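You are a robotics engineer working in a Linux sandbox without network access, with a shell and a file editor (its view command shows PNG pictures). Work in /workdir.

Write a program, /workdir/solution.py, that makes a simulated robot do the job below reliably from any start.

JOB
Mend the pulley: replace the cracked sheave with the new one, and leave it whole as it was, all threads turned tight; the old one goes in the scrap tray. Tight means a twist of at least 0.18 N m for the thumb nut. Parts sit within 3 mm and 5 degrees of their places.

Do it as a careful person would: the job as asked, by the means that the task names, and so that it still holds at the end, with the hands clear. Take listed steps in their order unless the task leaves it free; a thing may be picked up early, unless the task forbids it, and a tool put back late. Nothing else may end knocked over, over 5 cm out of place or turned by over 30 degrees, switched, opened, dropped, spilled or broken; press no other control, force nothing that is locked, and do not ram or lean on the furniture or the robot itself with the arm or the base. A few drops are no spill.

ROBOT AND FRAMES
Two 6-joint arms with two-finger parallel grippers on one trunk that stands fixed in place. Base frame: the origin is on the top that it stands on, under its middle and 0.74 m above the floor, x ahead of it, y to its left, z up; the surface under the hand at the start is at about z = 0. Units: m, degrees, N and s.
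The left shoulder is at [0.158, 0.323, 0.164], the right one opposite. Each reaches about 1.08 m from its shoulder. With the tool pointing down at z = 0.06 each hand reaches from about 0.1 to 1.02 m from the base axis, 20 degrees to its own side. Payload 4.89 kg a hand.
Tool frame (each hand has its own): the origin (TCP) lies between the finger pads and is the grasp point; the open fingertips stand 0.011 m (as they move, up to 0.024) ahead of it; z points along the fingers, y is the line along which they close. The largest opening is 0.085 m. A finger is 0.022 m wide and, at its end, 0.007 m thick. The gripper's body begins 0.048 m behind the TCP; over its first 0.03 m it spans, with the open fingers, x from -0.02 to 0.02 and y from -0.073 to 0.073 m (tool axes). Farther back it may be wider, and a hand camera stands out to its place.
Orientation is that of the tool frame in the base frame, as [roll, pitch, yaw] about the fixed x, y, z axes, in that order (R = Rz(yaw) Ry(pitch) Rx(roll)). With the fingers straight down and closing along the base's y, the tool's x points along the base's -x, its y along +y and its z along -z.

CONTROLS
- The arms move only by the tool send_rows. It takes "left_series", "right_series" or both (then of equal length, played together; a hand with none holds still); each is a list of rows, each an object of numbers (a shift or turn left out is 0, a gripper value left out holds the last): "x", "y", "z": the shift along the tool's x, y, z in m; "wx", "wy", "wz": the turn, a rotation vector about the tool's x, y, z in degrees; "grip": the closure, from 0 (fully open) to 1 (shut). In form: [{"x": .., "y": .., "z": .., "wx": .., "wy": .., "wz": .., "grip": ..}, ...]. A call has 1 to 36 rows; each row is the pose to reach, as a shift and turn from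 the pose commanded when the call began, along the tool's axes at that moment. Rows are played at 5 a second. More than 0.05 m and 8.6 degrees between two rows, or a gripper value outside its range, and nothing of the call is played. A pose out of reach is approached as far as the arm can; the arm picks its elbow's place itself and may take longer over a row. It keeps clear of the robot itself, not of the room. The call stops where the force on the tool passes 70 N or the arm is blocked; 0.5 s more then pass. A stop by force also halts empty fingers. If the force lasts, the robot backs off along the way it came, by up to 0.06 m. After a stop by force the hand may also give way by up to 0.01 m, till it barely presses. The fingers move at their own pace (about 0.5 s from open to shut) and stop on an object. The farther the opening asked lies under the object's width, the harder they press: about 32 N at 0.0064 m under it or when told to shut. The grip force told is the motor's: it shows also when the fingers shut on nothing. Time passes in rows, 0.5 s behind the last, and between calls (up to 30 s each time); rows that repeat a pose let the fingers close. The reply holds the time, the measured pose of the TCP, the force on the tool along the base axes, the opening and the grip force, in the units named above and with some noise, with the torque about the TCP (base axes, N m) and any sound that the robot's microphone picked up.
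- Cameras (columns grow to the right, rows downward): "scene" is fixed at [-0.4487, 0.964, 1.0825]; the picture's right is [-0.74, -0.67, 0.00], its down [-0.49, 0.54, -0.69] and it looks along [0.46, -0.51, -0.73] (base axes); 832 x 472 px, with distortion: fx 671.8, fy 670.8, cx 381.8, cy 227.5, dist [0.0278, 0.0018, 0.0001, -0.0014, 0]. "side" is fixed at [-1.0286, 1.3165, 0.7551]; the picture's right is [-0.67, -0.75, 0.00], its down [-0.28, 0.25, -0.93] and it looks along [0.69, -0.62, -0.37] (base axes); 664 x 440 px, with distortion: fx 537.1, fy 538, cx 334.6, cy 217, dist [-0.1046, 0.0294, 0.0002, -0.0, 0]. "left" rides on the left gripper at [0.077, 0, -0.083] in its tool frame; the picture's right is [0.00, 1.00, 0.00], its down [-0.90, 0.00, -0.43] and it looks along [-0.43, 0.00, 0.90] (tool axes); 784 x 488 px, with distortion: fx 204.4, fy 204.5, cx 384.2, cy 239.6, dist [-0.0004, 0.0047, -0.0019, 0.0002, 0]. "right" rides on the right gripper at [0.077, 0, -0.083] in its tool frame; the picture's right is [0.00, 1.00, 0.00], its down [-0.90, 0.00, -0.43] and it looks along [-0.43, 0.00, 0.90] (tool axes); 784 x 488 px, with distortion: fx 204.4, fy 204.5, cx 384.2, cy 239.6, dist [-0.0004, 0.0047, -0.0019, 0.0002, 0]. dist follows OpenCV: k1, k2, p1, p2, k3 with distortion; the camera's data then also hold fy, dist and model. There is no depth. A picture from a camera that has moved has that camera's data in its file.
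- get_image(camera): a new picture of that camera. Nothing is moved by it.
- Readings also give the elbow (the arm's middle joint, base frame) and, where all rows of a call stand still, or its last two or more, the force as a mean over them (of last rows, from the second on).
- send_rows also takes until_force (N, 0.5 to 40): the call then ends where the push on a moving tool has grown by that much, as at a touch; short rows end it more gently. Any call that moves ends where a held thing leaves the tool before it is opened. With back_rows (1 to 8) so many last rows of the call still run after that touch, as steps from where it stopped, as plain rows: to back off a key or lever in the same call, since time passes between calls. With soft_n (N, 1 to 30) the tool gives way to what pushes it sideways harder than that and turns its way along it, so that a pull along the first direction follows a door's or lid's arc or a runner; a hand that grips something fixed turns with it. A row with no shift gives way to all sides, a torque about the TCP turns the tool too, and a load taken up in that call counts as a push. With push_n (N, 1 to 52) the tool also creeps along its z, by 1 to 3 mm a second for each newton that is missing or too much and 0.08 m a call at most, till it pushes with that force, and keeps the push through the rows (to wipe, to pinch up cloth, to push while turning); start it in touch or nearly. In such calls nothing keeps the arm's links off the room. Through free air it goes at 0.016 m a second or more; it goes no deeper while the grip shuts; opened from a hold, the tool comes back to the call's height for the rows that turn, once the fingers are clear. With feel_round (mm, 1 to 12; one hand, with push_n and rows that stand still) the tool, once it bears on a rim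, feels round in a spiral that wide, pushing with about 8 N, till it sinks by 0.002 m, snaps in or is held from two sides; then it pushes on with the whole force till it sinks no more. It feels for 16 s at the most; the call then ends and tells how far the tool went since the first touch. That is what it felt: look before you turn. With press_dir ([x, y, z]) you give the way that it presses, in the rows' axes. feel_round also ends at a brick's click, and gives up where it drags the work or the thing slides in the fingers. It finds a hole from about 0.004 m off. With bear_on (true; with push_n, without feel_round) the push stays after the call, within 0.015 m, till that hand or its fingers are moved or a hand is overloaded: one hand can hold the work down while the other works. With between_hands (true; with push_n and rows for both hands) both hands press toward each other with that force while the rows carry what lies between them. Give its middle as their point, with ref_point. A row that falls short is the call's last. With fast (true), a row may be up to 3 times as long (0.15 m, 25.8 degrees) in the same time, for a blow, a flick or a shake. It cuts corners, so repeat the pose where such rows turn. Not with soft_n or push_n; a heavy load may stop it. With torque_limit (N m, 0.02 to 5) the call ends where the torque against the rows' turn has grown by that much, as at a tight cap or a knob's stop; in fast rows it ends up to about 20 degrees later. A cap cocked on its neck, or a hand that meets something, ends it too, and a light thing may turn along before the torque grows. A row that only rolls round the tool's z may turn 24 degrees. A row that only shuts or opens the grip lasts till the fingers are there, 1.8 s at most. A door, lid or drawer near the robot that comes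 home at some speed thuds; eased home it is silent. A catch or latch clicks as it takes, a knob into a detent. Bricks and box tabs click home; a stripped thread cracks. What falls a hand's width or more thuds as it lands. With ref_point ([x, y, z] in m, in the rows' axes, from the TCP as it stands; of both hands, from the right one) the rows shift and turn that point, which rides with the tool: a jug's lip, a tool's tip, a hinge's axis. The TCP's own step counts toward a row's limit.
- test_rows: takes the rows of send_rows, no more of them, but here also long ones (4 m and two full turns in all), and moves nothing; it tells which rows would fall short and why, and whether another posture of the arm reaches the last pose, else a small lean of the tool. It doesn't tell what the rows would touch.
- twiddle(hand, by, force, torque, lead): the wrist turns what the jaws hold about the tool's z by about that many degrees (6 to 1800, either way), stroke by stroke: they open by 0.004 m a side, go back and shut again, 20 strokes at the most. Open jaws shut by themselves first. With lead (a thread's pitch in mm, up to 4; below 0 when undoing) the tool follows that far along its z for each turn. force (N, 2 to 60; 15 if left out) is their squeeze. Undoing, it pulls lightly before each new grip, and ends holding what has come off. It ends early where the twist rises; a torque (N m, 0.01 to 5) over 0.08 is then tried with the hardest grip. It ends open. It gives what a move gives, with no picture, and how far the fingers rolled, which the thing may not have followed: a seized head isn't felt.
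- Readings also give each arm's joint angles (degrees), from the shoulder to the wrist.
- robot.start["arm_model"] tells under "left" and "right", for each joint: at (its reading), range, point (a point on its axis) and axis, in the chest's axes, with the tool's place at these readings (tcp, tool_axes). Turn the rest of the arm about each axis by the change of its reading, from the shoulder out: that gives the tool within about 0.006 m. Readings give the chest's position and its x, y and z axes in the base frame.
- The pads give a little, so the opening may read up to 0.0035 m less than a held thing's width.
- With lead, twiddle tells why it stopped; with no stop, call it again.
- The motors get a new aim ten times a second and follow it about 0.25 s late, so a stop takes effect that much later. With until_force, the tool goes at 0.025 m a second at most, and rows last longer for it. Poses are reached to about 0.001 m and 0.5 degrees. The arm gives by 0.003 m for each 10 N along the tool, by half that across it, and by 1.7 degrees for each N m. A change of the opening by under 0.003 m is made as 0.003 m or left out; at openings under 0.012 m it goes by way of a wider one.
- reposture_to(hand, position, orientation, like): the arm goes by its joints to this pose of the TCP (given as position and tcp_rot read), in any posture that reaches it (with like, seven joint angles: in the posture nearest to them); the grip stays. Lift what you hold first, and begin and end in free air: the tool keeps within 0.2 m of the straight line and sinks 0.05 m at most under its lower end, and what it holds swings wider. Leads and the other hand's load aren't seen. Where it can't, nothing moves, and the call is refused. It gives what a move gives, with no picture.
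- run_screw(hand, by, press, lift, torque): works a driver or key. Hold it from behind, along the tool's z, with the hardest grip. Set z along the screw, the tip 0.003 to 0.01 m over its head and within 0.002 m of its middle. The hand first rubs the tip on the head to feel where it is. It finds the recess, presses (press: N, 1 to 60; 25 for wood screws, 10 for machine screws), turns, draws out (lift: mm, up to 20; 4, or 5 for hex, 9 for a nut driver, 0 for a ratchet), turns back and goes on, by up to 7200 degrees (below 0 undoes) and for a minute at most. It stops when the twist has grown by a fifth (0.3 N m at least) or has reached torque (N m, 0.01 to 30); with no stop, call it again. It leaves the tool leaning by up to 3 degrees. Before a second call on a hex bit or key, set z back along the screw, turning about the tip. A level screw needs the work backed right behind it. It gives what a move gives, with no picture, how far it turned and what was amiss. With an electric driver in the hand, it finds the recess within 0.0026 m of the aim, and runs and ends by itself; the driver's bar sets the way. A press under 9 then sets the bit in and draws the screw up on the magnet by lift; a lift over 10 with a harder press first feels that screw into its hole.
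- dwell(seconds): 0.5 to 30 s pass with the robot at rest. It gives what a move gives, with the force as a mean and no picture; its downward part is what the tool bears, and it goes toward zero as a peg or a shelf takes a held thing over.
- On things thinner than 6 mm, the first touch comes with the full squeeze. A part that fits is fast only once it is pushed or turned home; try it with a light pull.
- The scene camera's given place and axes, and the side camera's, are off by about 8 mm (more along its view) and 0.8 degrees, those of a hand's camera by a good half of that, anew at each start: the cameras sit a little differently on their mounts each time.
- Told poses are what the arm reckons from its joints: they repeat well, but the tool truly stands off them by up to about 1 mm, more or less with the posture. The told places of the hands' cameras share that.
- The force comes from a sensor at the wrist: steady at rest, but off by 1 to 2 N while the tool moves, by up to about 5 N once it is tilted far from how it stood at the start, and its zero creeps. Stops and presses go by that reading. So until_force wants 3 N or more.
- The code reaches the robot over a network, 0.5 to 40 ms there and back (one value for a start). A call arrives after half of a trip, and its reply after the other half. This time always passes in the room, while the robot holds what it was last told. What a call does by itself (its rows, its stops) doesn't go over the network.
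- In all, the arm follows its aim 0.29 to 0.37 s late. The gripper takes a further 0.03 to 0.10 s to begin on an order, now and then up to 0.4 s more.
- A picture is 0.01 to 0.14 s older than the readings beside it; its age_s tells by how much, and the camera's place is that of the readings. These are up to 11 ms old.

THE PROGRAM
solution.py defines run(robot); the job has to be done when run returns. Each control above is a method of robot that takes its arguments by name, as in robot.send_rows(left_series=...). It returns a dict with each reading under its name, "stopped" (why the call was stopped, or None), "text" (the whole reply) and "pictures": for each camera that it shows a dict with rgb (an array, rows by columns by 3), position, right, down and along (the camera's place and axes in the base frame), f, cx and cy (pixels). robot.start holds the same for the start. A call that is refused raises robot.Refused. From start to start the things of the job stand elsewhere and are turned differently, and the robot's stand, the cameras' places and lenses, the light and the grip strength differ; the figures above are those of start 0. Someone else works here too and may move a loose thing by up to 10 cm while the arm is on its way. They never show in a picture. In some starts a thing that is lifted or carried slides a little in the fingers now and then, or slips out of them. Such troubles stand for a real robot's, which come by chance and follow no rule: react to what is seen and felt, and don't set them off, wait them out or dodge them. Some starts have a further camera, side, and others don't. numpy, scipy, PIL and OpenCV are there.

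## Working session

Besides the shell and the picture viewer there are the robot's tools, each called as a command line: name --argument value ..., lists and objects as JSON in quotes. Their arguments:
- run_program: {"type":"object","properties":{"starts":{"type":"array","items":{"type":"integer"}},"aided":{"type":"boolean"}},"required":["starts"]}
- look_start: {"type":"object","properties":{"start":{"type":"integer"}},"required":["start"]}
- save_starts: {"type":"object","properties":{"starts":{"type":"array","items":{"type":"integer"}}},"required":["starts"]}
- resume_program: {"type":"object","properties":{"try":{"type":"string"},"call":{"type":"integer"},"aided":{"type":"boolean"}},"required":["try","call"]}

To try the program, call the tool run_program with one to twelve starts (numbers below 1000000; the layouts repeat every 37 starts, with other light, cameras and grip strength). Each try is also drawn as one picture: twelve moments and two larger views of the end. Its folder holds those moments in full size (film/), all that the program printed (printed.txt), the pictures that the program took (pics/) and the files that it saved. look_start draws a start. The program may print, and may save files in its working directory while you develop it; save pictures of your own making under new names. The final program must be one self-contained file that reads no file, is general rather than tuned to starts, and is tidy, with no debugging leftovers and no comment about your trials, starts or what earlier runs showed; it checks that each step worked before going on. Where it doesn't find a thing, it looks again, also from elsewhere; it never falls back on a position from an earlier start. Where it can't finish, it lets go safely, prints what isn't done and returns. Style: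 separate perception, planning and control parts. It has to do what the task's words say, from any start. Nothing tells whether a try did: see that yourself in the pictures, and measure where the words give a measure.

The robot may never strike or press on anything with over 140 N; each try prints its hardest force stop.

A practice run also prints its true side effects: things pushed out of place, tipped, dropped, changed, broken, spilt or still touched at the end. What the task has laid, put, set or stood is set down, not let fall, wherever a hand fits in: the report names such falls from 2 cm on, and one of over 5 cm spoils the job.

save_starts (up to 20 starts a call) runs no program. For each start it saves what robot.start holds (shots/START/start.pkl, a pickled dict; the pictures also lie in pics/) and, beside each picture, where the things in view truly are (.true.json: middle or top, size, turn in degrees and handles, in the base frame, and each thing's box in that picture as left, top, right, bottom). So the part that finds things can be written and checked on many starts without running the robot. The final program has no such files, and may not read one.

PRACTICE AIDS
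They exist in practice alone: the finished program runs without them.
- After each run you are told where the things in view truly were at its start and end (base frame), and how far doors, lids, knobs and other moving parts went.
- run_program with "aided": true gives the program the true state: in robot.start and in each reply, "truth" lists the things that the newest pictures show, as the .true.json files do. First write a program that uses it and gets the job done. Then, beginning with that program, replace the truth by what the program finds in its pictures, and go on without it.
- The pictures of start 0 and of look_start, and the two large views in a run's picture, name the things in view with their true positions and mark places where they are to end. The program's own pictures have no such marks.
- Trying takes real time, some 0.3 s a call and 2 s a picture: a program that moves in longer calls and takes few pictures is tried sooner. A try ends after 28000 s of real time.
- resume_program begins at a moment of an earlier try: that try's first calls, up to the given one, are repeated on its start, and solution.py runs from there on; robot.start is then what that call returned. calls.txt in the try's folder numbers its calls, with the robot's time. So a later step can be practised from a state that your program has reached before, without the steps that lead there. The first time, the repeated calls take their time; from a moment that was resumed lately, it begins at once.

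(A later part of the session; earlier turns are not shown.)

```bash
cd /workdir; wc -l src/*.py; grep -n "def " src/c_plan.py src/e_task.py | cut -c1-170
```

```text
   310 src/a_base.py
   619 src/b_vision.py
   629 src/c_plan.py
   153 src/d_control.py
   721 src/e_task.py
  2432 total
src/c_plan.py:7:def beads(start, end, radius, count):
src/c_plan.py:13:def gap_to_balls(balls, others):
src/c_plan.py:20:def gap_to_posts(balls, posts):
src/c_plan.py:28:def gripper_balls(opening, load=None, grip=None):
src/c_plan.py:58:    def __init__(self, name, start):
src/c_plan.py:66:    def solve(self, stances):
src/c_plan.py:104:    def stances(self, poses):
src/c_plan.py:112:    def pose(self, stance):
src/c_plan.py:115:    def gripper(self, opening=None):
src/c_plan.py:119:    def placed(posture, balls):
src/c_plan.py:124:    def shunned(self, posture, hand):
src/c_plan.py:128:    def bulk(self, stance, gripper):
src/c_plan.py:132:    def efforts(self, stances):
src/c_plan.py:137:    def steps(self, start, end, length, degrees):
src/c_plan.py:150:def effort(a, b):
src/c_plan.py:157:def grip_on(part, yaw, tilt=0.0, along=0.0):
src/c_plan.py:166:def wide_for(part):
src/c_plan.py:171:def lowest_tip(tool, part):
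src/c_plan.py:178:def same_fingers(tool, other, opening):
src/c_plan.py:184:def any_grips(part, pose, ground):
src/c_plan.py:207:def attitude(part, grip):
src/c_plan.py:238:    def __init__(self, bench, arms):
src/c_plan.py:252:    def gap_to_leaflet(self, balls):
src/c_plan.py:258:    def clearance(self, arm, stances, gripper, without=(), beside=None):
src/c_plan.py:280:    def at_rest(self, arm):
src/c_plan.py:283:    def workable(self, arm, poses, gripper, rise, without, beside=None, near=NEAR):
src/c_plan.py:293:    def easiest(self, arm, poses, gripper, rise, without, costs=0.0, beside=None, near=NEAR):
src/c_plan.py:304:    def stopovers(self, arm, start, goal):
src/c_plan.py:321:    def route(self, arm, goal, gripper):
src/c_plan.py:327:        def clear(a, b):
src/c_plan.py:351:    def viewpoints(self, arm, target, distance, tilts, without=()):
src/c_plan.py:362:    def viewpoint(self, arm, target, distance, without=()):
src/c_plan.py:369:    def ring_of_views(self, arm, target, without):
src/c_plan.py:384:    def rise_for(self, part, pose, in_pulley):
src/c_plan.py:389:    def seat_yaws(self, part):
src/c_plan.py:394:    def grips(self, part, pose, in_pulley, plain):
src/c_plan.py:408:    def grip(self, arm, part, pose, in_pulley, plain=False, beside=None):
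src/c_plan.py:433:    def shove(self, arm, part):
src/c_plan.py:457:    def topple(self, arm, part):
src/c_plan.py:467:        def room(heading):
src/c_plan.py:479:    def push(self, arm, part, rear, heights, length, swept):
src/c_plan.py:496:    def turned_for(self, arm, pose, yaws, rise, without, opening, costs=0.0):
src/c_plan.py:503:    def parking(self, arm):
src/c_plan.py:527:    def can_go_on(self, part, pose):
src/c_plan.py:534:    def tray_place(self, arm, opening):
src/c_plan.py:545:    def side_view(self, arm, over):
src/c_plan.py:554:    def roll_range(self, nut_pose, beside=None):
src/c_plan.py:565:    def two_hands(self, pulley):
src/c_plan.py:587:    def suits(self, pulley):
src/c_plan.py:595:    def pulley_grip(self, plate, *poses):
src/c_plan.py:604:    def work_place(self, plate):
src/c_plan.py:610:        def gap(pose):
src/c_plan.py:613:        def moved(x, y, yaw):
src/e_task.py:12:    def __init__(self, robot):
src/e_task.py:20:    def steps(self):
src/e_task.py:28:    def retry(self, action, *arguments, tries=4):
src/e_task.py:46:    def travel(self, hand, stance, opening=None):
src/e_task.py:58:    def hover(self, hand, pose, rise, opening=None):
src/e_task.py:61:    def rest(self, hand):
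src/e_task.py:65:    def use(self, hand):
src/e_task.py:75:    def back_off(self):
src/e_task.py:89:    def come_up(self, hand):
src/e_task.py:100:    def view_of(self, hand, target, distance, without=()):
src/e_task.py:108:    def fixed_views(self):
src/e_task.py:111:    def overviews(self, near):
src/e_task.py:124:    def see_pulley(self, view, span=0.12, centre=None, also=()):
src/e_task.py:133:    def find_pulley(self):
src/e_task.py:146:    def see_loose(self, hand, view, part, centre):
src/e_task.py:151:    def inspect(self, part, sighting):
src/e_task.py:164:    def look_round(self, part):
src/e_task.py:174:    def take_stock(self, hand, pose):
src/e_task.py:185:    def fell_home(self, part):
src/e_task.py:198:    def find_part(self, part, sightings=()):
src/e_task.py:215:    def find_tray(self):
src/e_task.py:224:    def calibrate(self, hand, part=None):
src/e_task.py:239:    def survey(self):
src/e_task.py:265:    def within_easy_reach(self, part):
src/e_task.py:270:    def hand_for(self, part, pose):
src/e_task.py:277:    def bring(self, part, place):
src/e_task.py:284:    def advance(self, part, place):
src/e_task.py:286:        def arrived():
src/e_task.py:307:    def reach_for(self, part):
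src/e_task.py:335:    def shove(self, part):
src/e_task.py:352:    def come_down(self, hand, part, pose):
src/e_task.py:360:    def grasp(self, hand, part):
src/e_task.py:366:    def take(self, part):
src/e_task.py:379:    def let_go(self, hand, opening, steady):
src/e_task.py:394:    def set_down(self, hand, pose, opening):
src/e_task.py:409:    def park(self, hand):
src/e_task.py:416:    def scrap(self):
src/e_task.py:430:    def seat_for(self, part):
src/e_task.py:441:    def line_up(self, part):
src/e_task.py:464:    def push_down(self, hand, tool):
src/e_task.py:475:    def fit_in(self):
src/e_task.py:499:    def top_plate(self):
src/e_task.py:503:    def slide_pulley(self, goal):
src/e_task.py:529:    def make_room(self):
src/e_task.py:541:    def unscrew(self, nut):
src/e_task.py:563:    def run_down(self, nut):
src/e_task.py:587:    def feel_height(self, nut):
src/e_task.py:596:    def wind(self, hand, nut):
src/e_task.py:620:    def tighten_both(self):
src/e_task.py:651:    def is_cracked(self, sheave):
src/e_task.py:660:    def take_apart(self):
src/e_task.py:668:    def scrap_old_sheave(self):
src/e_task.py:671:    def put_together(self):
src/e_task.py:678:    def tighten(self):
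src/e_task.py:681:    def tidy_up(self):
src/e_task.py:691:    def put_away(self, hand):
src/e_task.py:699:    def leave(self):
src/e_task.py:708:def run(robot):
```

```bash
cd /workdir; cat src/c_plan.py
```

```text
# ======================================================================================
# Planning
# ======================================================================================

def beads(start, end, radius, count):
    """Balls along a line, each as x, y, z, radius."""
    points = np.linspace(*np.broadcast_arrays(start, end), count, axis=-2)
    return np.concatenate([points, np.full((*points.shape[:-1], 1), radius)], -1)


def gap_to_balls(balls, others):
    """For each row of balls its least gap to the others, which may differ from row to row."""
    a, b = balls[..., :3], np.swapaxes(others[..., :3], -1, -2)
    squares = (a * a).sum(-1, keepdims=True) + (b * b).sum(-2, keepdims=True) - 2 * a @ b
    return ((np.sqrt(np.maximum(squares, 0)) - others[..., None, :, 3]).min(-1) - balls[..., 3]).min(-1)


def gap_to_posts(balls, posts):
    """For each row of balls its least gap to upright cylinders (x, y, radius, top)."""
    aside = np.hypot(balls[..., :1] - posts[:, 0], balls[..., 1:2] - posts[:, 1]) - posts[:, 2]
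    above = balls[..., 2:3] - posts[:, 3]
    gaps = np.where((aside > 0) & (above > 0), np.hypot(aside, above), np.maximum(aside, above))
    return (gaps.min(-1) - balls[..., 3]).min(-1)


def gripper_balls(opening, load=None, grip=None):
    """The bulk of a gripper, its camera and what it holds, in the tool's frame."""
    tip = finger_tip(opening)
    balls = [(0, 0, -0.09, 0.042), (-0.035, 0, -0.1, 0.028), (0.08, 0, -0.09, 0.026), (0.05, 0, -0.11, 0.025)]
    for side in (-1, 1):
        balls += [(0, side * (0.035 + 0.2 * opening), -0.06, 0.022), (0, side * (opening / 2 + 0.012), tip - 0.045, 0.018)]
        balls += [(x, side * (opening / 2 + 0.004), tip - back, 0.006) for x in (-0.006, 0.006) for back in (0.006, 0.02)]
    if load is not None:
        rim, _ = outline(0, PLATE_HALF * load.is_plate, load.width / 2 - 0.004, 0.016)
        balls += [(*point, 0.004) for point in carry(grip, rim + 0.004 * UP)]
    return np.array(balls)


Posture = namedtuple("Posture", "tool joints slack trunk forearm wrist")


class Arm:
    """An arm's kinematics and bulk, with how it now stands and what it holds.

    A stance is the TCP's place, x and y of the tool's z axis, and the last joint's angle.
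    `grip` is the pose of the held part in the tool's frame, and `caution` a further gap to
    be kept from the robot itself.
    """

    UPPER, FORE, OFFSET, LINK, TOOL = 0.425, 0.392, 0.134, 0.1, 0.242
    # The robot keeps other links this much further from each ball of a trunk.
    KEPT_OFF = np.outer([0.016] * 4 + [0.024] * 19, (0, 0, 0, 1))
    LOWEST = np.array([-168, -90, 22, -60, 25, -170])
    HIGHEST = np.array([168, 107, 162, 267, 155, 170])

    def __init__(self, name, start):
        self.name, self.side = name, 1 if name == "right" else -1
        self.shoulder = np.add(start["chest position"], start["arm_model"][name]["point"][0])
        aside = (0.3, 0.2) if name == "right" else (-0.1, 0.41)
        self.rest = np.array([*(self.shoulder[:2] + aside), CRUISE, 0, 0, 0])
        self.stance = self.opening = self.load = self.grip = self.other = None
        self.caution = 0.0

    def solve(self, stances):
        """The elbow-up posture for each stance. Its slack is how far it is inside the joints' ranges."""
        stances = np.atleast_2d(stances)
        z = np.column_stack([stances[:, 3:5], -np.sqrt(1 - (stances[:, 3:5] ** 2).sum(1))])
        centre = stances[:, :3] - self.TOOL * z
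        out = centre - self.shoulder
        radius = np.maximum(np.hypot(out[:, 0], out[:, 1]), self.OFFSET)
        heading = np.arctan2(out[:, 1], out[:, 0]) - self.side * np.arcsin(self.OFFSET / radius)
        ahead = np.column_stack([np.cos(heading), np.sin(heading), 0 * heading])
        lateral = self.side * np.cross(UP, ahead)
        link = self.side * np.cross(z, lateral)
        link /= np.linalg.norm(link, axis=1, keepdims=True)
        knee = centre - self.LINK * link
        wrist = knee - self.OFFSET * lateral
        forth, rise = ((wrist - self.shoulder) * ahead).sum(1), wrist[:, 2] - self.shoulder[2]
        bend = np.arccos(np.clip((forth ** 2 + rise ** 2 - self.UPPER ** 2 - self.FORE ** 2)
                                 / (2 * self.UPPER * self.FORE), -1, 1))
        lean = np.arctan2(forth, rise) - np.arctan2(self.FORE * np.sin(bend), self.UPPER + self.FORE * np.cos(bend))
        elbow = self.shoulder + self.UPPER * (np.sin(lean)[:, None] * ahead + np.cos(lean)[:, None] * UP)
        nod = lean + bend + np.arctan2(link[:, 2], (link * ahead).sum(1))
        joints = np.degrees([self.side * heading, lean, bend, nod, np.arccos((z * lateral).sum(1))]).T
        joints = np.column_stack([wrap(joints[:, 0]), joints[:, 1:], stances[:, 5]])
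        slack = np.minimum(joints - self.LOWEST, self.HIGHEST - joints).min(1)
        slack = np.minimum(slack, 1000 * (radius - self.OFFSET - 0.03))

        roll = np.radians(self.side * stances[:, 5:])
        x = -np.cos(roll) * link - np.sin(roll) * np.cross(z, link)
        tool = np.tile(np.eye(4), (len(stances), 1, 1))
        tool[:, :3] = np.stack([x, np.cross(z, x), z, stances[:, :3]], -1)
        trunk = np.hstack([beads(self.shoulder - 0.1 * UP + 0 * z, self.shoulder + 0.02 * UP, 0.066, 4),
                           beads(self.shoulder + 0.05 * lateral, self.shoulder + 0.155 * lateral, 0.063, 4),
                           beads(self.shoulder + 0.138 * lateral, elbow + 0.138 * lateral, 0.057, 11),
                           beads(elbow + 0.155 * lateral, elbow, 0.065, 4)])
        joints_of_wrist = np.hstack([beads(wrist - 0.015 * lateral, knee, 0.048, 4),
                                     beads(knee - 0.015 * link, centre, 0.048, 4),
                                     beads(centre - 0.02 * z, centre + 0.12 * z, 0.045, 5)])
        return Posture(tool, joints, slack, trunk, beads(elbow, wrist, 0.046, 11), joints_of_wrist)

    def stances(self, poses):
        poses = np.reshape(poses, (-1, 4, 4))
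        stances = np.column_stack([poses[:, :3, 3], poses[:, :2, 2], np.zeros(len(poses))])
        unrolled = self.solve(stances).tool
        x, y = ((poses[:, :3, 0] * unrolled[:, :3, axis]).sum(1) for axis in (0, 1))
        stances[:, 5] = self.side * np.degrees(np.arctan2(y, x))
        return stances

    def pose(self, stance):
        return self.solve(stance).tool[0]

    def gripper(self, opening=None):
        return gripper_balls(self.opening if opening is None else opening, self.load, self.grip)

    @staticmethod
    def placed(posture, balls):
        """Balls given in the tool's frame, in the base frame."""
        centres = balls[:, :3] @ np.swapaxes(posture.tool[:, :3, :3], 1, 2) + posture.tool[:, None, :3, 3]
        return np.concatenate([centres, np.broadcast_to(balls[:, 3:], (*centres.shape[:2], 1))], -1)

    def shunned(self, posture, hand):
        """The balls that the other arm has to keep out of."""
        return np.hstack([posture.trunk + self.KEPT_OFF, np.hstack([posture.forearm, posture.wrist]) + (0, 0, 0, 0.008), hand])

    def bulk(self, stance, gripper):
        posture = self.solve(stance)
        return self.shunned(posture, self.placed(posture, gripper))[0]

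    def efforts(self, stances):
        """How far it is to each stance; the base joint can't turn through its back."""
        swings = self.solve(stances).joints[:, 0] - self.solve(self.stance).joints[0, 0]
        return effort(stances, self.stance) + 0.002 * np.abs(swings)

    def steps(self, start, end, length, degrees):
        """Stances from start (left out) to end, so close that no step is longer or turns more."""
        shares = np.linspace(0, 1, 41)
        posture = self.solve(start + shares[:, None] * (end - start))
        turns = Rotation.from_matrix(posture.tool[:, :3, :3])
        efforts = np.max([np.full(40, np.linalg.norm(end[:3] - start[:3]) / 40 / length),
                          np.degrees((turns[:-1].inv() * turns[1:]).magnitude()) / degrees,
                          np.abs(wrap(np.diff(posture.joints, axis=0))).max(1) / degrees], 0)
        total = np.append(0, np.cumsum(efforts + 1e-9))
        shares = np.interp(np.linspace(0, total[-1], int(total[-1]) + 2)[1:], total, shares)
        return start + shares[:, None] * (end - start)


def effort(a, b):
    """A measure of the way between stances, in metres."""
    change = np.subtract(a, b)
    return (np.linalg.norm(change[..., :3], axis=-1) + 0.15 * np.linalg.norm(change[..., 3:5], axis=-1)
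            + 0.0003 * np.abs(change[..., 5]))


def grip_on(part, yaw, tilt=0.0, along=0.0):
    """The part's pose in the tool's frame when the pads hold it by its rim, just over its foot."""
    axes = pointing_down(yaw, tilt)
    lowest = (0.002 if part.shape == "nut" else 0.0015) + 0.011 * abs(axes[2, 0])
    middle = max(lowest + 0.002, min(part.height, PLATE_TOP))
    reach = finger_tip(part.width) + (middle - lowest) / axes[2, 2]
    return inverse(frame((along, 0, middle) - reach * axes[:, 2], axes))


def wide_for(part):
    """The opening with which the fingers pass round a part."""
    return part.width + 0.018


def lowest_tip(tool, part):
    """The height of the fingertips' lowest corner as they shut on a part."""
    corners = [box_corners((-0.011, 0.011), (-opening / 2 - 0.007, opening / 2 + 0.007), (finger_tip(opening),))
               for opening in (part.width, wide_for(part))]
    return carry(tool, np.vstack(corners))[:, 2].min()


def same_fingers(tool, other, opening):
    """Whether the fingertips are in about the same two places at both tool poses."""
    tips = np.array([(0, side * opening / 2, finger_tip(opening)) for side in (-1, 1)])
    return any(np.abs(carry(tool, tips) - carry(other, pair)).max() < 0.012 for pair in (tips, tips[::-1]))


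def any_grips(part, pose, ground):
    """Grips across the rim of a part that may lie anyhow, as deep as the ground allows, with their costs."""
    rim, tip = SHAPES[part.shape][0], finger_tip(part.width)
    level = np.degrees(np.arctan2(-pose[2, 0], pose[2, 1]))
    alongs = (0, -0.02, 0.02, -0.035, 0.035) if part.is_plate else (0,)
    for yaw in (90, 270) if part.is_plate else level + np.arange(0, 360, 10):
        across = pose[:3, :3] @ turn("z", yaw)[:, 0]
        if abs(across[2]) > 0.45:
            continue
        side = np.cross(UP, across) / np.hypot(*across[:2])
        for lean, along, depth in itertools.product(LEANS, alongs, (0.011, 0.003)):
            axes = np.column_stack([side, across, np.cross(side, across)]) @ turn("y", -lean)
            line = carry(pose, np.linspace((along, 0, rim.bottom), (along, 0, rim.top), 5))
            tool = frame(line[2] - (tip - depth) * axes[:, 2], axes)
            tool = shifted(tool, max(0.0, ground + 0.0015 - lowest_tip(tool, part)) * UP)
            x, _, z = carry(inverse(tool), line).T
            bite = np.minimum(tip - z, 0.011 - np.abs(x)).max()
            if bite > 0.003:
                grip = inverse(tool) @ pose
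                slant = 180 - tilt_of(grip)
                yield grip, 0.015 * slant + 0.005 * abs(lean) + 10 * abs(along) + abs(across[2]) - 10 * bite


def attitude(part, grip):
    """The pose on a level ground in which a held part can be let go: upright, if the tool can lean so far.

    Else a plate is stood on an end, to tip over upright, and a round part on its rim or upside down,
    to be taken afresh. It hangs a little where the fingertips land first.
    """
    for degrees in (0, -15, 15, *((-ON_END, ON_END) if part.is_plate else (-90, 90)), 180):
        pose = part.resting(part.upset(grip[1, :3], degrees), 0.0)
        tool, more = pose @ inverse(grip), 26 if abs(degrees) == ON_END else 1
        if min(LEANS) - more < np.degrees(np.arctan2(-tool[2, 0], -tool[2, 2])) < max(LEANS) + more:
            break
    return shifted(pose, max(0.0, -lowest_tip(tool, part)) * UP)


CRUISE = LEAFLET_TOP + 0.075  # a TCP this high passes over all that stands on the table
OVER_PINS = MAT_TOP + STUD_TOP + 0.021  # what is this high passes over the pulley
ROOM, NEAR = 0.008, 0.003  # the gaps kept on the way and at work
LEANS = (0, -15, 15, -25, 25, -35, 35, -45, 45, -55)  # of the tool; above zero its camera goes down
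ON_END = 68  # the tilt from which a plate that is stood on an end tips over upright
SHOVES = (0.03, 0.06, 0.09, 0.12)  # how far a part may be pushed
SWEEP = 66  # how far a hand turns a nut in one stroke while the other hand holds the pulley

# The camera stand between the arms, as posts and as balls.
STAND_POSTS = np.array([(0, 0, 0.052, 0.047), (0.058, -0.013, 0.016, 0.112), (0.058, 0.013, 0.016, 0.112),
                        *((x, 0, 0.028, 0.112) for x in np.linspace(-0.1, 0.04, 6))])
STAND_BALLS = beads((0, 0, 0.11), (-0.17, 0, 0.82), 0.023, 30)


class Planner:
    """Chooses poses and ways that keep the arms off the room, the things and each other."""

    def __init__(self, bench, arms):
        self.bench, (self.left, self.right) = bench, arms
        self.left.other, self.right.other = self.right, self.left
        self.fixed_posts = np.vstack([STAND_POSTS, *((*arm.shoulder[:2], 0.077, 0.03) for arm in arms)])
        # The robot keeps each hand, reckoned as wide open, out of these balls round the arms' feet.
        self.feet = np.array([(*arm.shoulder[:2], z, radius) for arm in arms for z, radius in ((0.02, 0.091), (0.064, 0.101))])
        self.open_hand = gripper_balls(0.085)
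        # Till the mat is found, the room is known to be free only as far as the arms first stood.
        balls = np.vstack([arm.bulk(arm.stance, arm.gripper()) for arm in arms])
        self.first_span = (balls[:, 0] + balls[:, 3]).max() + 0.02, (balls[:, 1] - balls[:, 3]).min() - 0.05
        self.random = np.random.default_rng(0)

    # ---- Clearance -------------------------------------------------------------------

    def gap_to_leaflet(self, balls):
        x, y, z = np.moveaxis(carry(inverse(self.bench.leaflet), balls[..., :3]), -1, 0)
        face = (z * LEAFLET_LEAN - x * LEAFLET_TOP) / np.hypot(LEAFLET_LEAN, LEAFLET_TOP)
        sides = np.stack([face, z - LEAFLET_TOP, x - LEAFLET_DEPTH, np.abs(y) - LEAFLET_HALF])
        return (sides.max(0) - 1.4 * balls[..., 3]).min(1) - 0.01

    def clearance(self, arm, stances, gripper, without=(), beside=None):
        """The least gap at each stance; `beside` is the other arm's bulk, if not as it stands."""
        posture = arm.solve(stances)
        hand = arm.placed(posture, gripper)
        whole = np.hstack([posture.trunk[:, 4:], posture.forearm, posture.wrist, hand])
        if beside is None:
            beside = arm.other.bulk(arm.other.stance, arm.other.gripper())
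        own = [gap_to_balls(whole, STAND_BALLS) - 0.005, gap_to_balls(arm.shunned(posture, hand), beside) - 0.005,
               gap_to_balls(np.hstack([posture.wrist[:, 4:], hand]), posture.trunk + arm.KEPT_OFF),
               gap_to_balls(hand, posture.forearm), gap_to_balls(arm.placed(posture, self.open_hand), self.feet)]
< truncated lines 268-400 >
...          # To be stood on an end, it has to be held by the other.
            return [(grip, cost) for grip, cost in any_grips(part, pose, self.bench.ground(pose[:2, 3]))
                    if (attitude(part, grip) @ inverse(grip))[2, 3] > 0.075]
        leans = (0,) if plain else LEANS[:-1] if tilt_of(pose) < 1 else ()
        square = [(grip_on(part, yaw, lean), 0.02 * abs(lean) - 0.2)
                  for yaw in range(0, 360, 180 if part.is_plate else 10) for lean in leans]
        return square if plain else [*square, *any_grips(part, pose, self.bench.ground(pose[:2, 3]))]

    def grip(self, arm, part, pose, in_pulley, plain=False, beside=None):
        """The easiest grip on a part that lies at this pose, or None."""
        bench, gripper = self.bench, gripper_balls(wide_for(part))
        choice = self.grips(part, pose, in_pulley, plain)
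        if plain and part.is_plate and not in_pulley:
            seat = bench.pulley @ part.seat
            fitting = self.workable(arm, [seat @ inverse(grip) for grip, _ in choice], gripper,
                                    self.rise_for(part, seat, True), ["pulley"], beside)
            choice = list(itertools.compress(choice, fitting)) or choice
        for bump in part.bumps:
            choice = [(grip, cost) for grip, cost in choice if not same_fingers(pose @ inverse(grip), bump, part.width)]
        if not choice:
            return None
        grips, costs = map(np.array, zip(*choice))
        tools, rise = np.array([pose @ inverse(g) for g in grips]), self.rise_for(part, pose, in_pulley)
        covers = {"shroud": bench.by_pulley(part, pose), "lid": bench.in_tray(pose[:2, 3])}
        without = ["pulley"] if in_pulley else [part, *filter(covers.get, covers)]
        sights = beads(tools[:, :3] @ CAMERA_MOUNT[:, 3] + rise * UP, carry(pose, part.height * UP), NUT_RADIUS, 12)
        costs += 0.3 * (gap_to_posts(sights, np.vstack([self.fixed_posts, bench.posts(without)])) < 0)
        for near in (NEAR,) if plain or in_pulley else (NEAR, -0.002):
            best = self.easiest(arm, tools, gripper, rise, without, costs, beside, near)
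            if best is not None:
                return grips[best]
        return None

    def shove(self, arm, part):
        """How shut fingers can push a part out of a tight place: their first pose and its shift; or None.

        A short push that frees it is best, else a long one, if need be with other parts swept along.
        """
        bench, middle, beside = self.bench, part.middle(part.pose), self.at_rest(arm.other)
        lying = flat(*middle[:2], bench.ground(middle), yaw_of(part.pose))
        discs = np.column_stack([carry(lying, part.discs()[:, :3]), part.discs()[:, 3]])
        rear = frame((-part.width / 2 - PLATE_HALF * part.is_plate, 0, 0))
        heights = np.linspace(middle[2] - lying[2, 3] - 0.003, 0.002, 3)
        kinds = [*itertools.product([True], [[part]], SHOVES), *itertools.product([False], ([part], bench.parts), SHOVES[:0:-1])]
        for (freeing, swept, length), yaw in itertools.product(kinds, range(0, 360, 180 if part.is_plate else 20)):
            heading = lying @ flat(0, 0, 0, yaw)
            shift, posts = length * heading[:3, 0], np.vstack([self.fixed_posts, bench.posts([*swept, "shroud"])])
            way = discs + np.linspace(0, np.append(shift, 0), 8)[:, None]
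            gaps = np.minimum(gap_to_posts(way, posts), self.gap_to_leaflet(way))
            if gaps.min() < min(gaps[0], 0.002) - 0.006:
                continue
            if freeing and (gaps[-1] < 0.003 or self.grip(arm, part, shifted(lying, shift), False, False, beside) is None):
                continue
            if plan := self.push(arm, part, heading @ rear, heights, length, swept):
                return plan
        return None

    def topple(self, arm, part):
        """Like `shove`, for a plate that stands on its edge: it is to fall flat where there is most room.

        That is the right way up, unless it leans on its spacers already.
        """
        middle, face = part.middle(part.pose), part.pose[:3, 2]
        if not part.is_plate or not -0.9 < face[2] < 0.3:
            return None
        posts, half_over = np.vstack([self.fixed_posts, self.bench.posts([part, "shroud"])]), bool(face[2] < -0.3)

        def room(heading):
            landing = carry(heading @ flat(0.01 if half_over else 0.033, 0, 0, 90), part.discs()[:, :3])
            return gap_to_posts(np.column_stack([landing, part.discs()[:, 3]]), posts)

        forward = flat(*middle[:2], self.bench.ground(middle), np.degrees(np.arctan2(face[1], face[0])))
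        backward = forward @ flat(0, 0, 0, 180)
        heading = max([backward, forward] if part.shape == "cheek" else [forward if half_over else backward], key=room)
        if room(heading) < -0.025:
            return None
        height, length = (0.03, 0.035) if half_over else (0.045, 0.025)
        return self.push(arm, part, heading @ frame((-part.height / 2, 0, 0)), [height], length, [part])

    def push(self, arm, part, rear, heights, length, swept):
        """A free pose of shut fingers behind a part's rear, and their shift that pushes it so far along x."""
        gripper, beside = gripper_balls(0.0), self.at_rest(arm.other)
        for aside, behind in itertools.product((0, -0.004, 0.004, -0.008, 0.008, -0.013, 0.013), (0.015, 0.035)):
            starts, shift = [], (length + behind - 0.008) * rear[:3, 0]
            for height, lean, yaw in itertools.product(heights, LEANS[:7], range(0, 360, 90)):
                axes = pointing_down(yaw, lean)
                tips = (-behind, aside, height + 0.011 * abs(axes[2, 0]))
                starts.append(rear @ frame(tips - finger_tip(0.0) * axes[:, 2], axes))
            free = self.workable(arm, starts, gripper, OVER_PINS, ["shroud"], beside, 0.0)
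            for step in np.linspace(0, shift, 10):
                stances = arm.stances([shifted(start, step) for start in starts])
                free &= self.clearance(arm, stances, gripper, [*swept, "shroud"], beside) > 0
            if free.any():
                return starts[np.argmax(free)], shift
        return None

    def turned_for(self, arm, pose, yaws, rise, without, opening, costs=0.0):
        """The pose for the held part, turned so that the tool has the easiest of these yaws."""
        held = yaw_of(arm.grip)
        poses = [pose @ flat(0, 0, 0, yaw + 180 - held) for yaw in yaws]
        best = self.easiest(arm, [p @ inverse(arm.grip) for p in poses], arm.gripper(opening), rise, without, costs)
        return None if best is None else poses[best]

    def parking(self, arm):
        """A free place near the pulley for the held part, where the right hand can take it again."""
        bench, part = self.bench, arm.load
        spots = np.array(list(itertools.product(np.arange(0, 0.6, 0.012), np.arange(-0.42, 0.42, 0.012), [0.0])))
        posts = np.vstack([self.fixed_posts + (0, 0, 0.015, 0), bench.posts()])
        now = yaw_of(arm.pose(arm.stance) @ arm.grip)
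        yaws = [now, 90 + 180 * round((now - 90) / 180), 180 * round(now / 180)] if part.is_plate else [now]
        places = []
        for yaw in yaws:
            discs = np.pad(spots, ((0, 0), (0, 1)))[:, None] + np.column_stack(
                [part.discs()[:, :3] @ turn("z", yaw).T, part.discs()[:, 3]])
            margins = bench.mat_margin(discs[..., :3])
            on_mat, off_mat = margins.min(1) > part.width / 2 + 0.006, margins.max(1) < -part.width / 2 - 0.012
            free = (on_mat | off_mat) & (gap_to_posts(discs, posts) > 0.032) & (self.gap_to_leaflet(discs) > 0.015)
            costs = np.hypot(*(spots[:, :2] - bench.pulley[:2, 3]).T) + 0.03 * off_mat + 0.0003 * abs(yaw - now)
            places += [(cost, x, y, MAT_TOP * on, yaw) for cost, (x, y, _), on in zip(costs[free], spots[free], on_mat[free])]
        standing = attitude(part, arm.grip)
        for _, *place in sorted(places):
            poses = [flat(*place) @ flat(0, 0, 0, yaw) @ standing for yaw in range(0, 360, 360 if part.is_plate else 30)]
            best = self.easiest(arm, [p @ inverse(arm.grip) for p in poses], arm.gripper(wide_for(part)), 0.045, ())
            if best is not None and self.can_go_on(part, part.settled(poses[best], place[2])):
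                return poses[best]
        return None

    def can_go_on(self, part, pose):
        """Whether the right hand can take a parked part plainly or, if it is upset, turn it further upright."""
        if part.is_plate and tilt_of(pose) > 45:
            return True
        grip = self.grip(self.right, part, pose, False, tilt_of(pose) < 45, self.at_rest(self.left))
        return grip is not None and tilt_of(attitude(part, grip)) < max(tilt_of(pose) - 45, 1)

    def tray_place(self, arm, opening):
        """Where the held sheave can be set in the tray, if need be leaning a little from the arm."""
        tray, poses, costs = at_height(self.bench.tray, TRAY_FLOOR), [], []
        outward = np.cross(UP, tray[:3, 3] - arm.shoulder)
        for x, y, yaw, lean in itertools.product((0, -0.015, 0.015), (0, -0.015, 0.015), range(0, 360, 30), (0, 7, 14, 20)):
            level = tray @ flat(x, y, SHEAVE_RADIUS * np.sin(np.radians(lean)), yaw + 180 - yaw_of(arm.grip))
            poses.append(frame(level[:3, 3], about(outward, lean) @ level[:3, :3]))
            costs.append(10 * np.hypot(x, y) + 0.05 * lean)
        best = self.easiest(arm, [p @ inverse(arm.grip) for p in poses], arm.gripper(opening), 0.045, ["lid"], np.array(costs))
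        return None if best is None else poses[best]

    def side_view(self, arm, over):
        """A tool pose beside `over` from which both the held part and the pulley are seen."""
        poses = [over @ frame((x, y, z)) for z in (0, -0.03) for x, y in ((-0.04, -0.08), (-0.04, 0.08), (-0.11, 0))]
        costs = np.array([0, 0, 0.2, 0.3, 0.3, 0.5])
        best = self.easiest(arm, poses, arm.gripper(), 0.0, (), costs)
        return over if best is None else poses[best]

    # ---- Turning the nuts ------------------------------------------------------------

    def roll_range(self, nut_pose, beside=None):
        """The widest stretch of the right arm's last joint that is free over a nut."""
        arm, nut, rolls = self.right, self.bench.nuts[0], np.arange(-160, 161, 10)
        stances = np.tile(arm.stances(nut_pose @ inverse(grip_on(nut, 0))), (len(rolls), 1))
        stances[:, 5] = rolls
        free = self.workable(arm, arm.solve(stances).tool, gripper_balls(wide_for(nut)),
                             self.rise_for(nut, nut_pose, True), ["pulley"], beside)
        runs = [[roll for roll, _ in run] for ok, run in itertools.groupby(zip(rolls, free), lambda pair: pair[1]) if ok]
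        widest = max(runs, key=len, default=[0])
        return widest[0], widest[-1]

    def two_hands(self, pulley):
        """For each arm a nut and a grip on it, leaning apart, with room for a stroke; or None."""
        nuts = sorted(self.bench.nuts, key=lambda nut: -(pulley @ nut.seat)[1, 3])
        gripper, nobody = gripper_balls(wide_for(nuts[0])), np.array([[0, 0, 9.0, 0]])
        options = []
        for arm, nut in zip((self.left, self.right), nuts):
            seat, inward, found = pulley @ nut.seat, 180 * (nut.seat[0, 3] > 0), []
            for aside, tilt in itertools.product((0, -20, 20, -40, 40, -60, 60), (14, 20, 8, 26, 3)):
                grip = grip_on(nut, inward + aside, tilt)
                stroke = [seat @ flat(0, 0, 0, a) @ inverse(grip) for a in np.linspace(-SWEEP / 2, SWEEP / 2, 5)]
                if self.workable(arm, stroke, gripper, 0.035, ["pulley"], nobody).all():
                    found.append((abs(aside) + 2 * abs(tilt - 15), nut, grip, stroke))
            options.append(found)
        for pair in sorted(itertools.product(*options), key=lambda pair: pair[0][0] + pair[1][0])[:80]:
            holders = [arm.bulk(arm.stances(option[3][2]), gripper) for arm, option in zip((self.left, self.right), pair)]
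            if all(self.workable(arm, option[3], gripper, 0.035, ["pulley"], holder).all()
                   for arm, option, holder in zip((self.left, self.right), pair, holders[::-1])):
                return [option[1:3] for option in pair]
        return None

    # ---- Room to work on the pulley --------------------------------------------------

    def suits(self, pulley):
        """Whether every step of the job can be done with the pulley at this pose."""
        beside, plate = self.at_rest(self.left), self.bench.layers[1]
        poses = [pulley @ flat(0, 0, PLATE_TOP, yaw) @ inverse(grip_on(plate, 0)) for yaw in (0, 180)]
        return (self.workable(self.right, poses, gripper_balls(wide_for(plate)), OVER_PINS - PLATE_TOP, ["pulley"], beside).any()
                and all(np.ptp(self.roll_range(pulley @ nut.seat, beside)) >= 150 for nut in self.bench.nuts)
                and self.two_hands(pulley) is not None)

    def pulley_grip(self, plate, *poses):
        """A grip on the top plate that the right hand can keep with the pulley at all these poses."""
        grips = [grip_on(plate, yaw, tilt, along) for along in (0, -0.02, 0.02, -0.035, 0.035)
                 for tilt in (0, -15, 15) for yaw in (0, 180)]
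        good = np.all([self.workable(self.right, [pose @ plate.seat @ inverse(grip) for grip in grips],
                                     gripper_balls(wide_for(plate)), self.rise_for(plate, pose @ plate.seat, True), ["pulley"])
                       for pose in poses], 0)
        return grips[np.argmax(good)] if good.any() else None

    def work_place(self, plate):
        """The nearest pose on the mat that suits the job and that the pulley can be slid to."""
        bench, line = self.bench, np.arange(-0.15, 0.151, 0.015)
        posts = np.vstack([self.fixed_posts, bench.posts(["pulley"])])
        spine = [(x, 0, 0) for x in np.linspace(-EYE_X + 0.01, EYE_X - 0.01, 7)]

        def gap(pose):
            return gap_to_posts(np.column_stack([carry(pose, spine), np.full(7, PLATE_RADIUS)]), posts)

        def moved(x, y, yaw):
            return shifted(swung(bench.pulley, bench.pulley[:2, 3], yaw), (x, y, 0))

        moves = sorted(itertools.product(line, line, (0, -15, 15, -30, 30, -45, 45)),
                       key=lambda move: np.hypot(*move[:2]) + 0.001 * abs(move[2]))
        tried = 0
        for move in moves:
            pose = moved(*move)
            way = [moved(*np.multiply(move, share)) for share in (0.25, 0.5, 0.75)]
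            if (bench.mat_margin(carry(pose, spine[1:-1])).min() < PLATE_RADIUS or gap(pose) < 0.02
                    or min(map(gap, way)) < min(gap(bench.pulley), 0.01) - 0.001):
                continue
            if self.suits(pose) and self.pulley_grip(plate, bench.pulley, *way, pose) is not None:
                return pose
            if (tried := tried + 1) > 300:
                break
        return None
```

```bash
cd /workdir; sed -n 266,352p src/c_plan.py; sed -n 1,100p src/e_task.py
```

```text
               gap_to_balls(np.hstack([posture.wrist[:, 4:], hand]), posture.trunk + arm.KEPT_OFF),
               gap_to_balls(hand, posture.forearm), gap_to_balls(arm.placed(posture, self.open_hand), self.feet)]
        gaps = [np.min(own, 0) - arm.caution, (hand[:, :4, 2] - hand[:, :4, 3]).min(1) - MAT_TOP,
                gap_to_posts(np.hstack([posture.wrist, hand]), np.vstack([self.fixed_posts, self.bench.posts(without)]))]
        if self.bench.mat is None:
            front, flank = self.first_span
            gaps.append((hand[..., 2] - hand[..., 3]).min(1) - LEAFLET_TOP - 0.02)
        else:
            front, flank = self.bench.walls
            gaps.append(self.gap_to_leaflet(whole))
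        gaps += [front - (whole[..., 0] + whole[..., 3]).max(1), (whole[..., 1] - whole[..., 3]).min(1) - flank]
        gaps.append(np.where(posture.slack < 0, 0.0005 * posture.slack - 0.004, np.inf))
        return np.min(gaps, 0)

    def at_rest(self, arm):
        return arm.bulk(arm.rest, self.open_hand)

    def workable(self, arm, poses, gripper, rise, without, beside=None, near=NEAR):
        """Which tool poses the hand can come down to from `rise` above them."""
        stances = arm.stances(poses)
        good = np.arange(len(stances))
        for share, margin in ((0, near), (1, ROOM), (0.33, near), (0.67, near)):
            if len(good):
                lifted = stances[good] + (0, 0, share * rise, 0, 0, 0)
                good = good[self.clearance(arm, lifted, gripper, without, beside) > margin]
        return np.isin(np.arange(len(stances)), good)

    def easiest(self, arm, poses, gripper, rise, without, costs=0.0, beside=None, near=NEAR):
        """The index of the workable tool pose that is soonest reached, or None."""
        order = np.argsort(costs + arm.efforts(arm.stances(poses)))
        for batch in np.array_split(order, len(order) // 48 + 1):
            good = batch[self.workable(arm, np.asarray(poses)[batch], gripper, rise, without, beside, near)]
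            if len(good):
                return good[0]
        return None

    # ---- Ways ------------------------------------------------------------------------

    def stopovers(self, arm, start, goal):
        """Stances by way of which a detour may lead."""
        stances = []
        for end, far in ((start, goal), (goal, start)):
            for z in (far[2], end[2] + 0.03, end[2] + 0.07, end[2] + 0.14, CRUISE):
                if z > end[2]:
                    stances += [(*end[:2], z, *end[3:]), (*end[:2], z, 0, 0, end[5]), (*end[:2], z, 0, 0, far[5])]
            for share in (0.33, 0.67):
                between = end + share * (far - end)
                stances += [(*between[:2], z, *between[3:]) for z in (end[2], end[2] + 0.03)]
        headings = arm.side * arm.solve([start, goal]).joints[:, 0]
        for _ in range(100):
            heading = self.random.uniform(headings.min() - 30, headings.max() + 30)
            place = arm.shoulder + turn("z", heading) @ (self.random.uniform(0.2, 0.55), arm.side * arm.OFFSET, 0)
            stances.append((*place[:2], self.random.uniform(0.06, 0.42), 0, 0, self.random.choice([start[5], goal[5]])))
        return np.array(stances)

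    def route(self, arm, goal, gripper):
        """Stances that lead to the goal in clear straight legs."""
        nodes = np.vstack([arm.stance, goal, self.stopovers(arm, arm.stance, goal)])
        room = np.minimum(self.clearance(arm, nodes, gripper), ROOM)
        nodes, room = (a[(room >= ROOM) | (np.arange(len(a)) < 2)] for a in (nodes, room))

        def clear(a, b):
            """From or to a tight place a leg may be as tight, but no tighter."""
            least = max(min(room[a], room[b], ROOM) - 0.0015, -0.05)
            return (self.clearance(arm, np.linspace(nodes[a], nodes[b], 7)[1:-1], gripper).min() > least
                    and self.clearance(arm, arm.steps(nodes[a], nodes[b], 0.012, 5), gripper).min() > least)

        came, queue = {}, [(0.0, 0.0, 0, -1)]
        while queue and room[1] > 0:
            _, cost, node, before = heapq.heappop(queue)
            if node in came or before >= 0 and not clear(before, node):
                continue
            came[node] = before
            if node == 1:
                way = [1]
                while came[way[0]]:
                    way.insert(0, came[way[0]])
                return nodes[way]
            for after in set(range(len(nodes))) - set(came):
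                further = cost + effort(nodes[node], nodes[after]) + 0.02
                heapq.heappush(queue, (further + effort(nodes[after], goal), further, after, node))
        return None

    # ---- Looking ---------------------------------------------------------------------

    def viewpoints(self, arm, target, distance, tilts, without=()):
        """Stances from which the hand's camera sees the target from about that far."""


# ======================================================================================
# The job
# ======================================================================================

TIGHT, TIGHT_ENOUGH = 0.30, 0.22  # the twist aimed at and the least accepted; 0.18 is asked
CLOSE, FAR = 0.17, 0.36  # how far the camera is from what it looks at


class Job:
    def __init__(self, robot):
        self.robot, self.bench = robot, Bench()
        self.left, self.right = self.hands = Hand(robot, "left"), Hand(robot, "right")
        self.cameras = [name for name in robot.start["pictures"] if name not in ("left", "right")]
        self.eyes = Perception(self.bench)
        self.planner = Planner(self.bench, [hand.arm for hand in self.hands])
        self.home = None

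    def steps(self):
        return [("find the things", self.survey),
                ("take the pulley apart", self.take_apart),
                ("put the cracked sheave in the scrap tray", self.scrap_old_sheave),
                ("put the pulley together with the new sheave", self.put_together),
                ("turn the thumb nuts tight", self.tighten),
                ("leave the pulley in its place and check it", self.tidy_up)]

    def retry(self, action, *arguments, tries=4):
        """Do an action, again after each mishap."""
        for hand in self.hands:
            hand.arm.caution = 0.0
        for left in reversed(range(tries)):
            try:
                return action(*arguments)
            except Mishap as mishap:
                print(f"Mishap: {mishap}.")
                self.back_off()
                if not left:
                    raise Trouble(str(mishap)) from mishap
                if isinstance(mishap, InTheWay):
                    with suppress(Mishap):
                        self.take_stock(mishap.hand, mishap.pose)

    # ---- Getting about ---------------------------------------------------------------

    def travel(self, hand, stance, opening=None):
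        arm = hand.arm
        gripper = arm.gripper() if opening is None else np.vstack([arm.gripper(), arm.gripper(opening)])
        way = self.planner.route(arm, stance, gripper)
        if way is None and opening is not None:
            hand.open_to(opening)
            way = self.planner.route(arm, stance, arm.gripper())
        if way is None:
            raise NoWay(f"the {hand.name} hand finds no free way")
        for stop in way:
            hand.go(stop, opening, 0.04 if arm.load is None else 0.03)

    def hover(self, hand, pose, rise, opening=None):
        self.travel(hand, hand.arm.stances(shifted(pose, rise * UP))[0], opening)

    def rest(self, hand):
        if effort(hand.arm.stance, hand.arm.rest) > 0.02:
            self.travel(hand, hand.arm.rest)

    def use(self, hand):
        """Make way for a hand."""
        other = self.left if hand is self.right else self.right
        try:
            self.rest(other)
        except NoWay:
            self.rest(hand)
            self.rest(other)
        return hand

    def back_off(self):
        """Let go of all that isn't carried, and come up from among the things."""
        for hand in self.hands:
            arm, part = hand.arm, hand.arm.load
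            if part is not None and not hand.spans(part):
                landing = hand.pose @ arm.grip
                part.place, part.pose, part.fallen = "lost", flat(*landing[:2, 3], 0, yaw_of(landing)), True
                arm.load = arm.grip = hand.came_from = None
            if arm.load is None and hand.pose[2, 3] < OVER_PINS + 0.01:
                hand.open_to(min(arm.opening + 0.012, 0.085))
        for action in (self.left.retreat, self.right.retreat, *(partial(self.come_up, hand) for hand in self.hands)):
            with suppress(Mishap):
                action()

    def come_up(self, hand):
        arm = hand.arm
        for _ in range(int((OVER_PINS + 0.032 - hand.pose[2, 3]) / 0.01)):
            higher = shifted(hand.aim, 0.01 * UP)
            if hand.pose[2, 3] > 0.06 and (self.planner.clearance(arm, arm.stance, arm.gripper())[0] > ROOM
                                           or arm.solve(arm.stances(higher)).slack[0] < 0):
                break
            hand.play([higher])

    # ---- Looking ---------------------------------------------------------------------

    def view_of(self, hand, target, distance, without=()):
```

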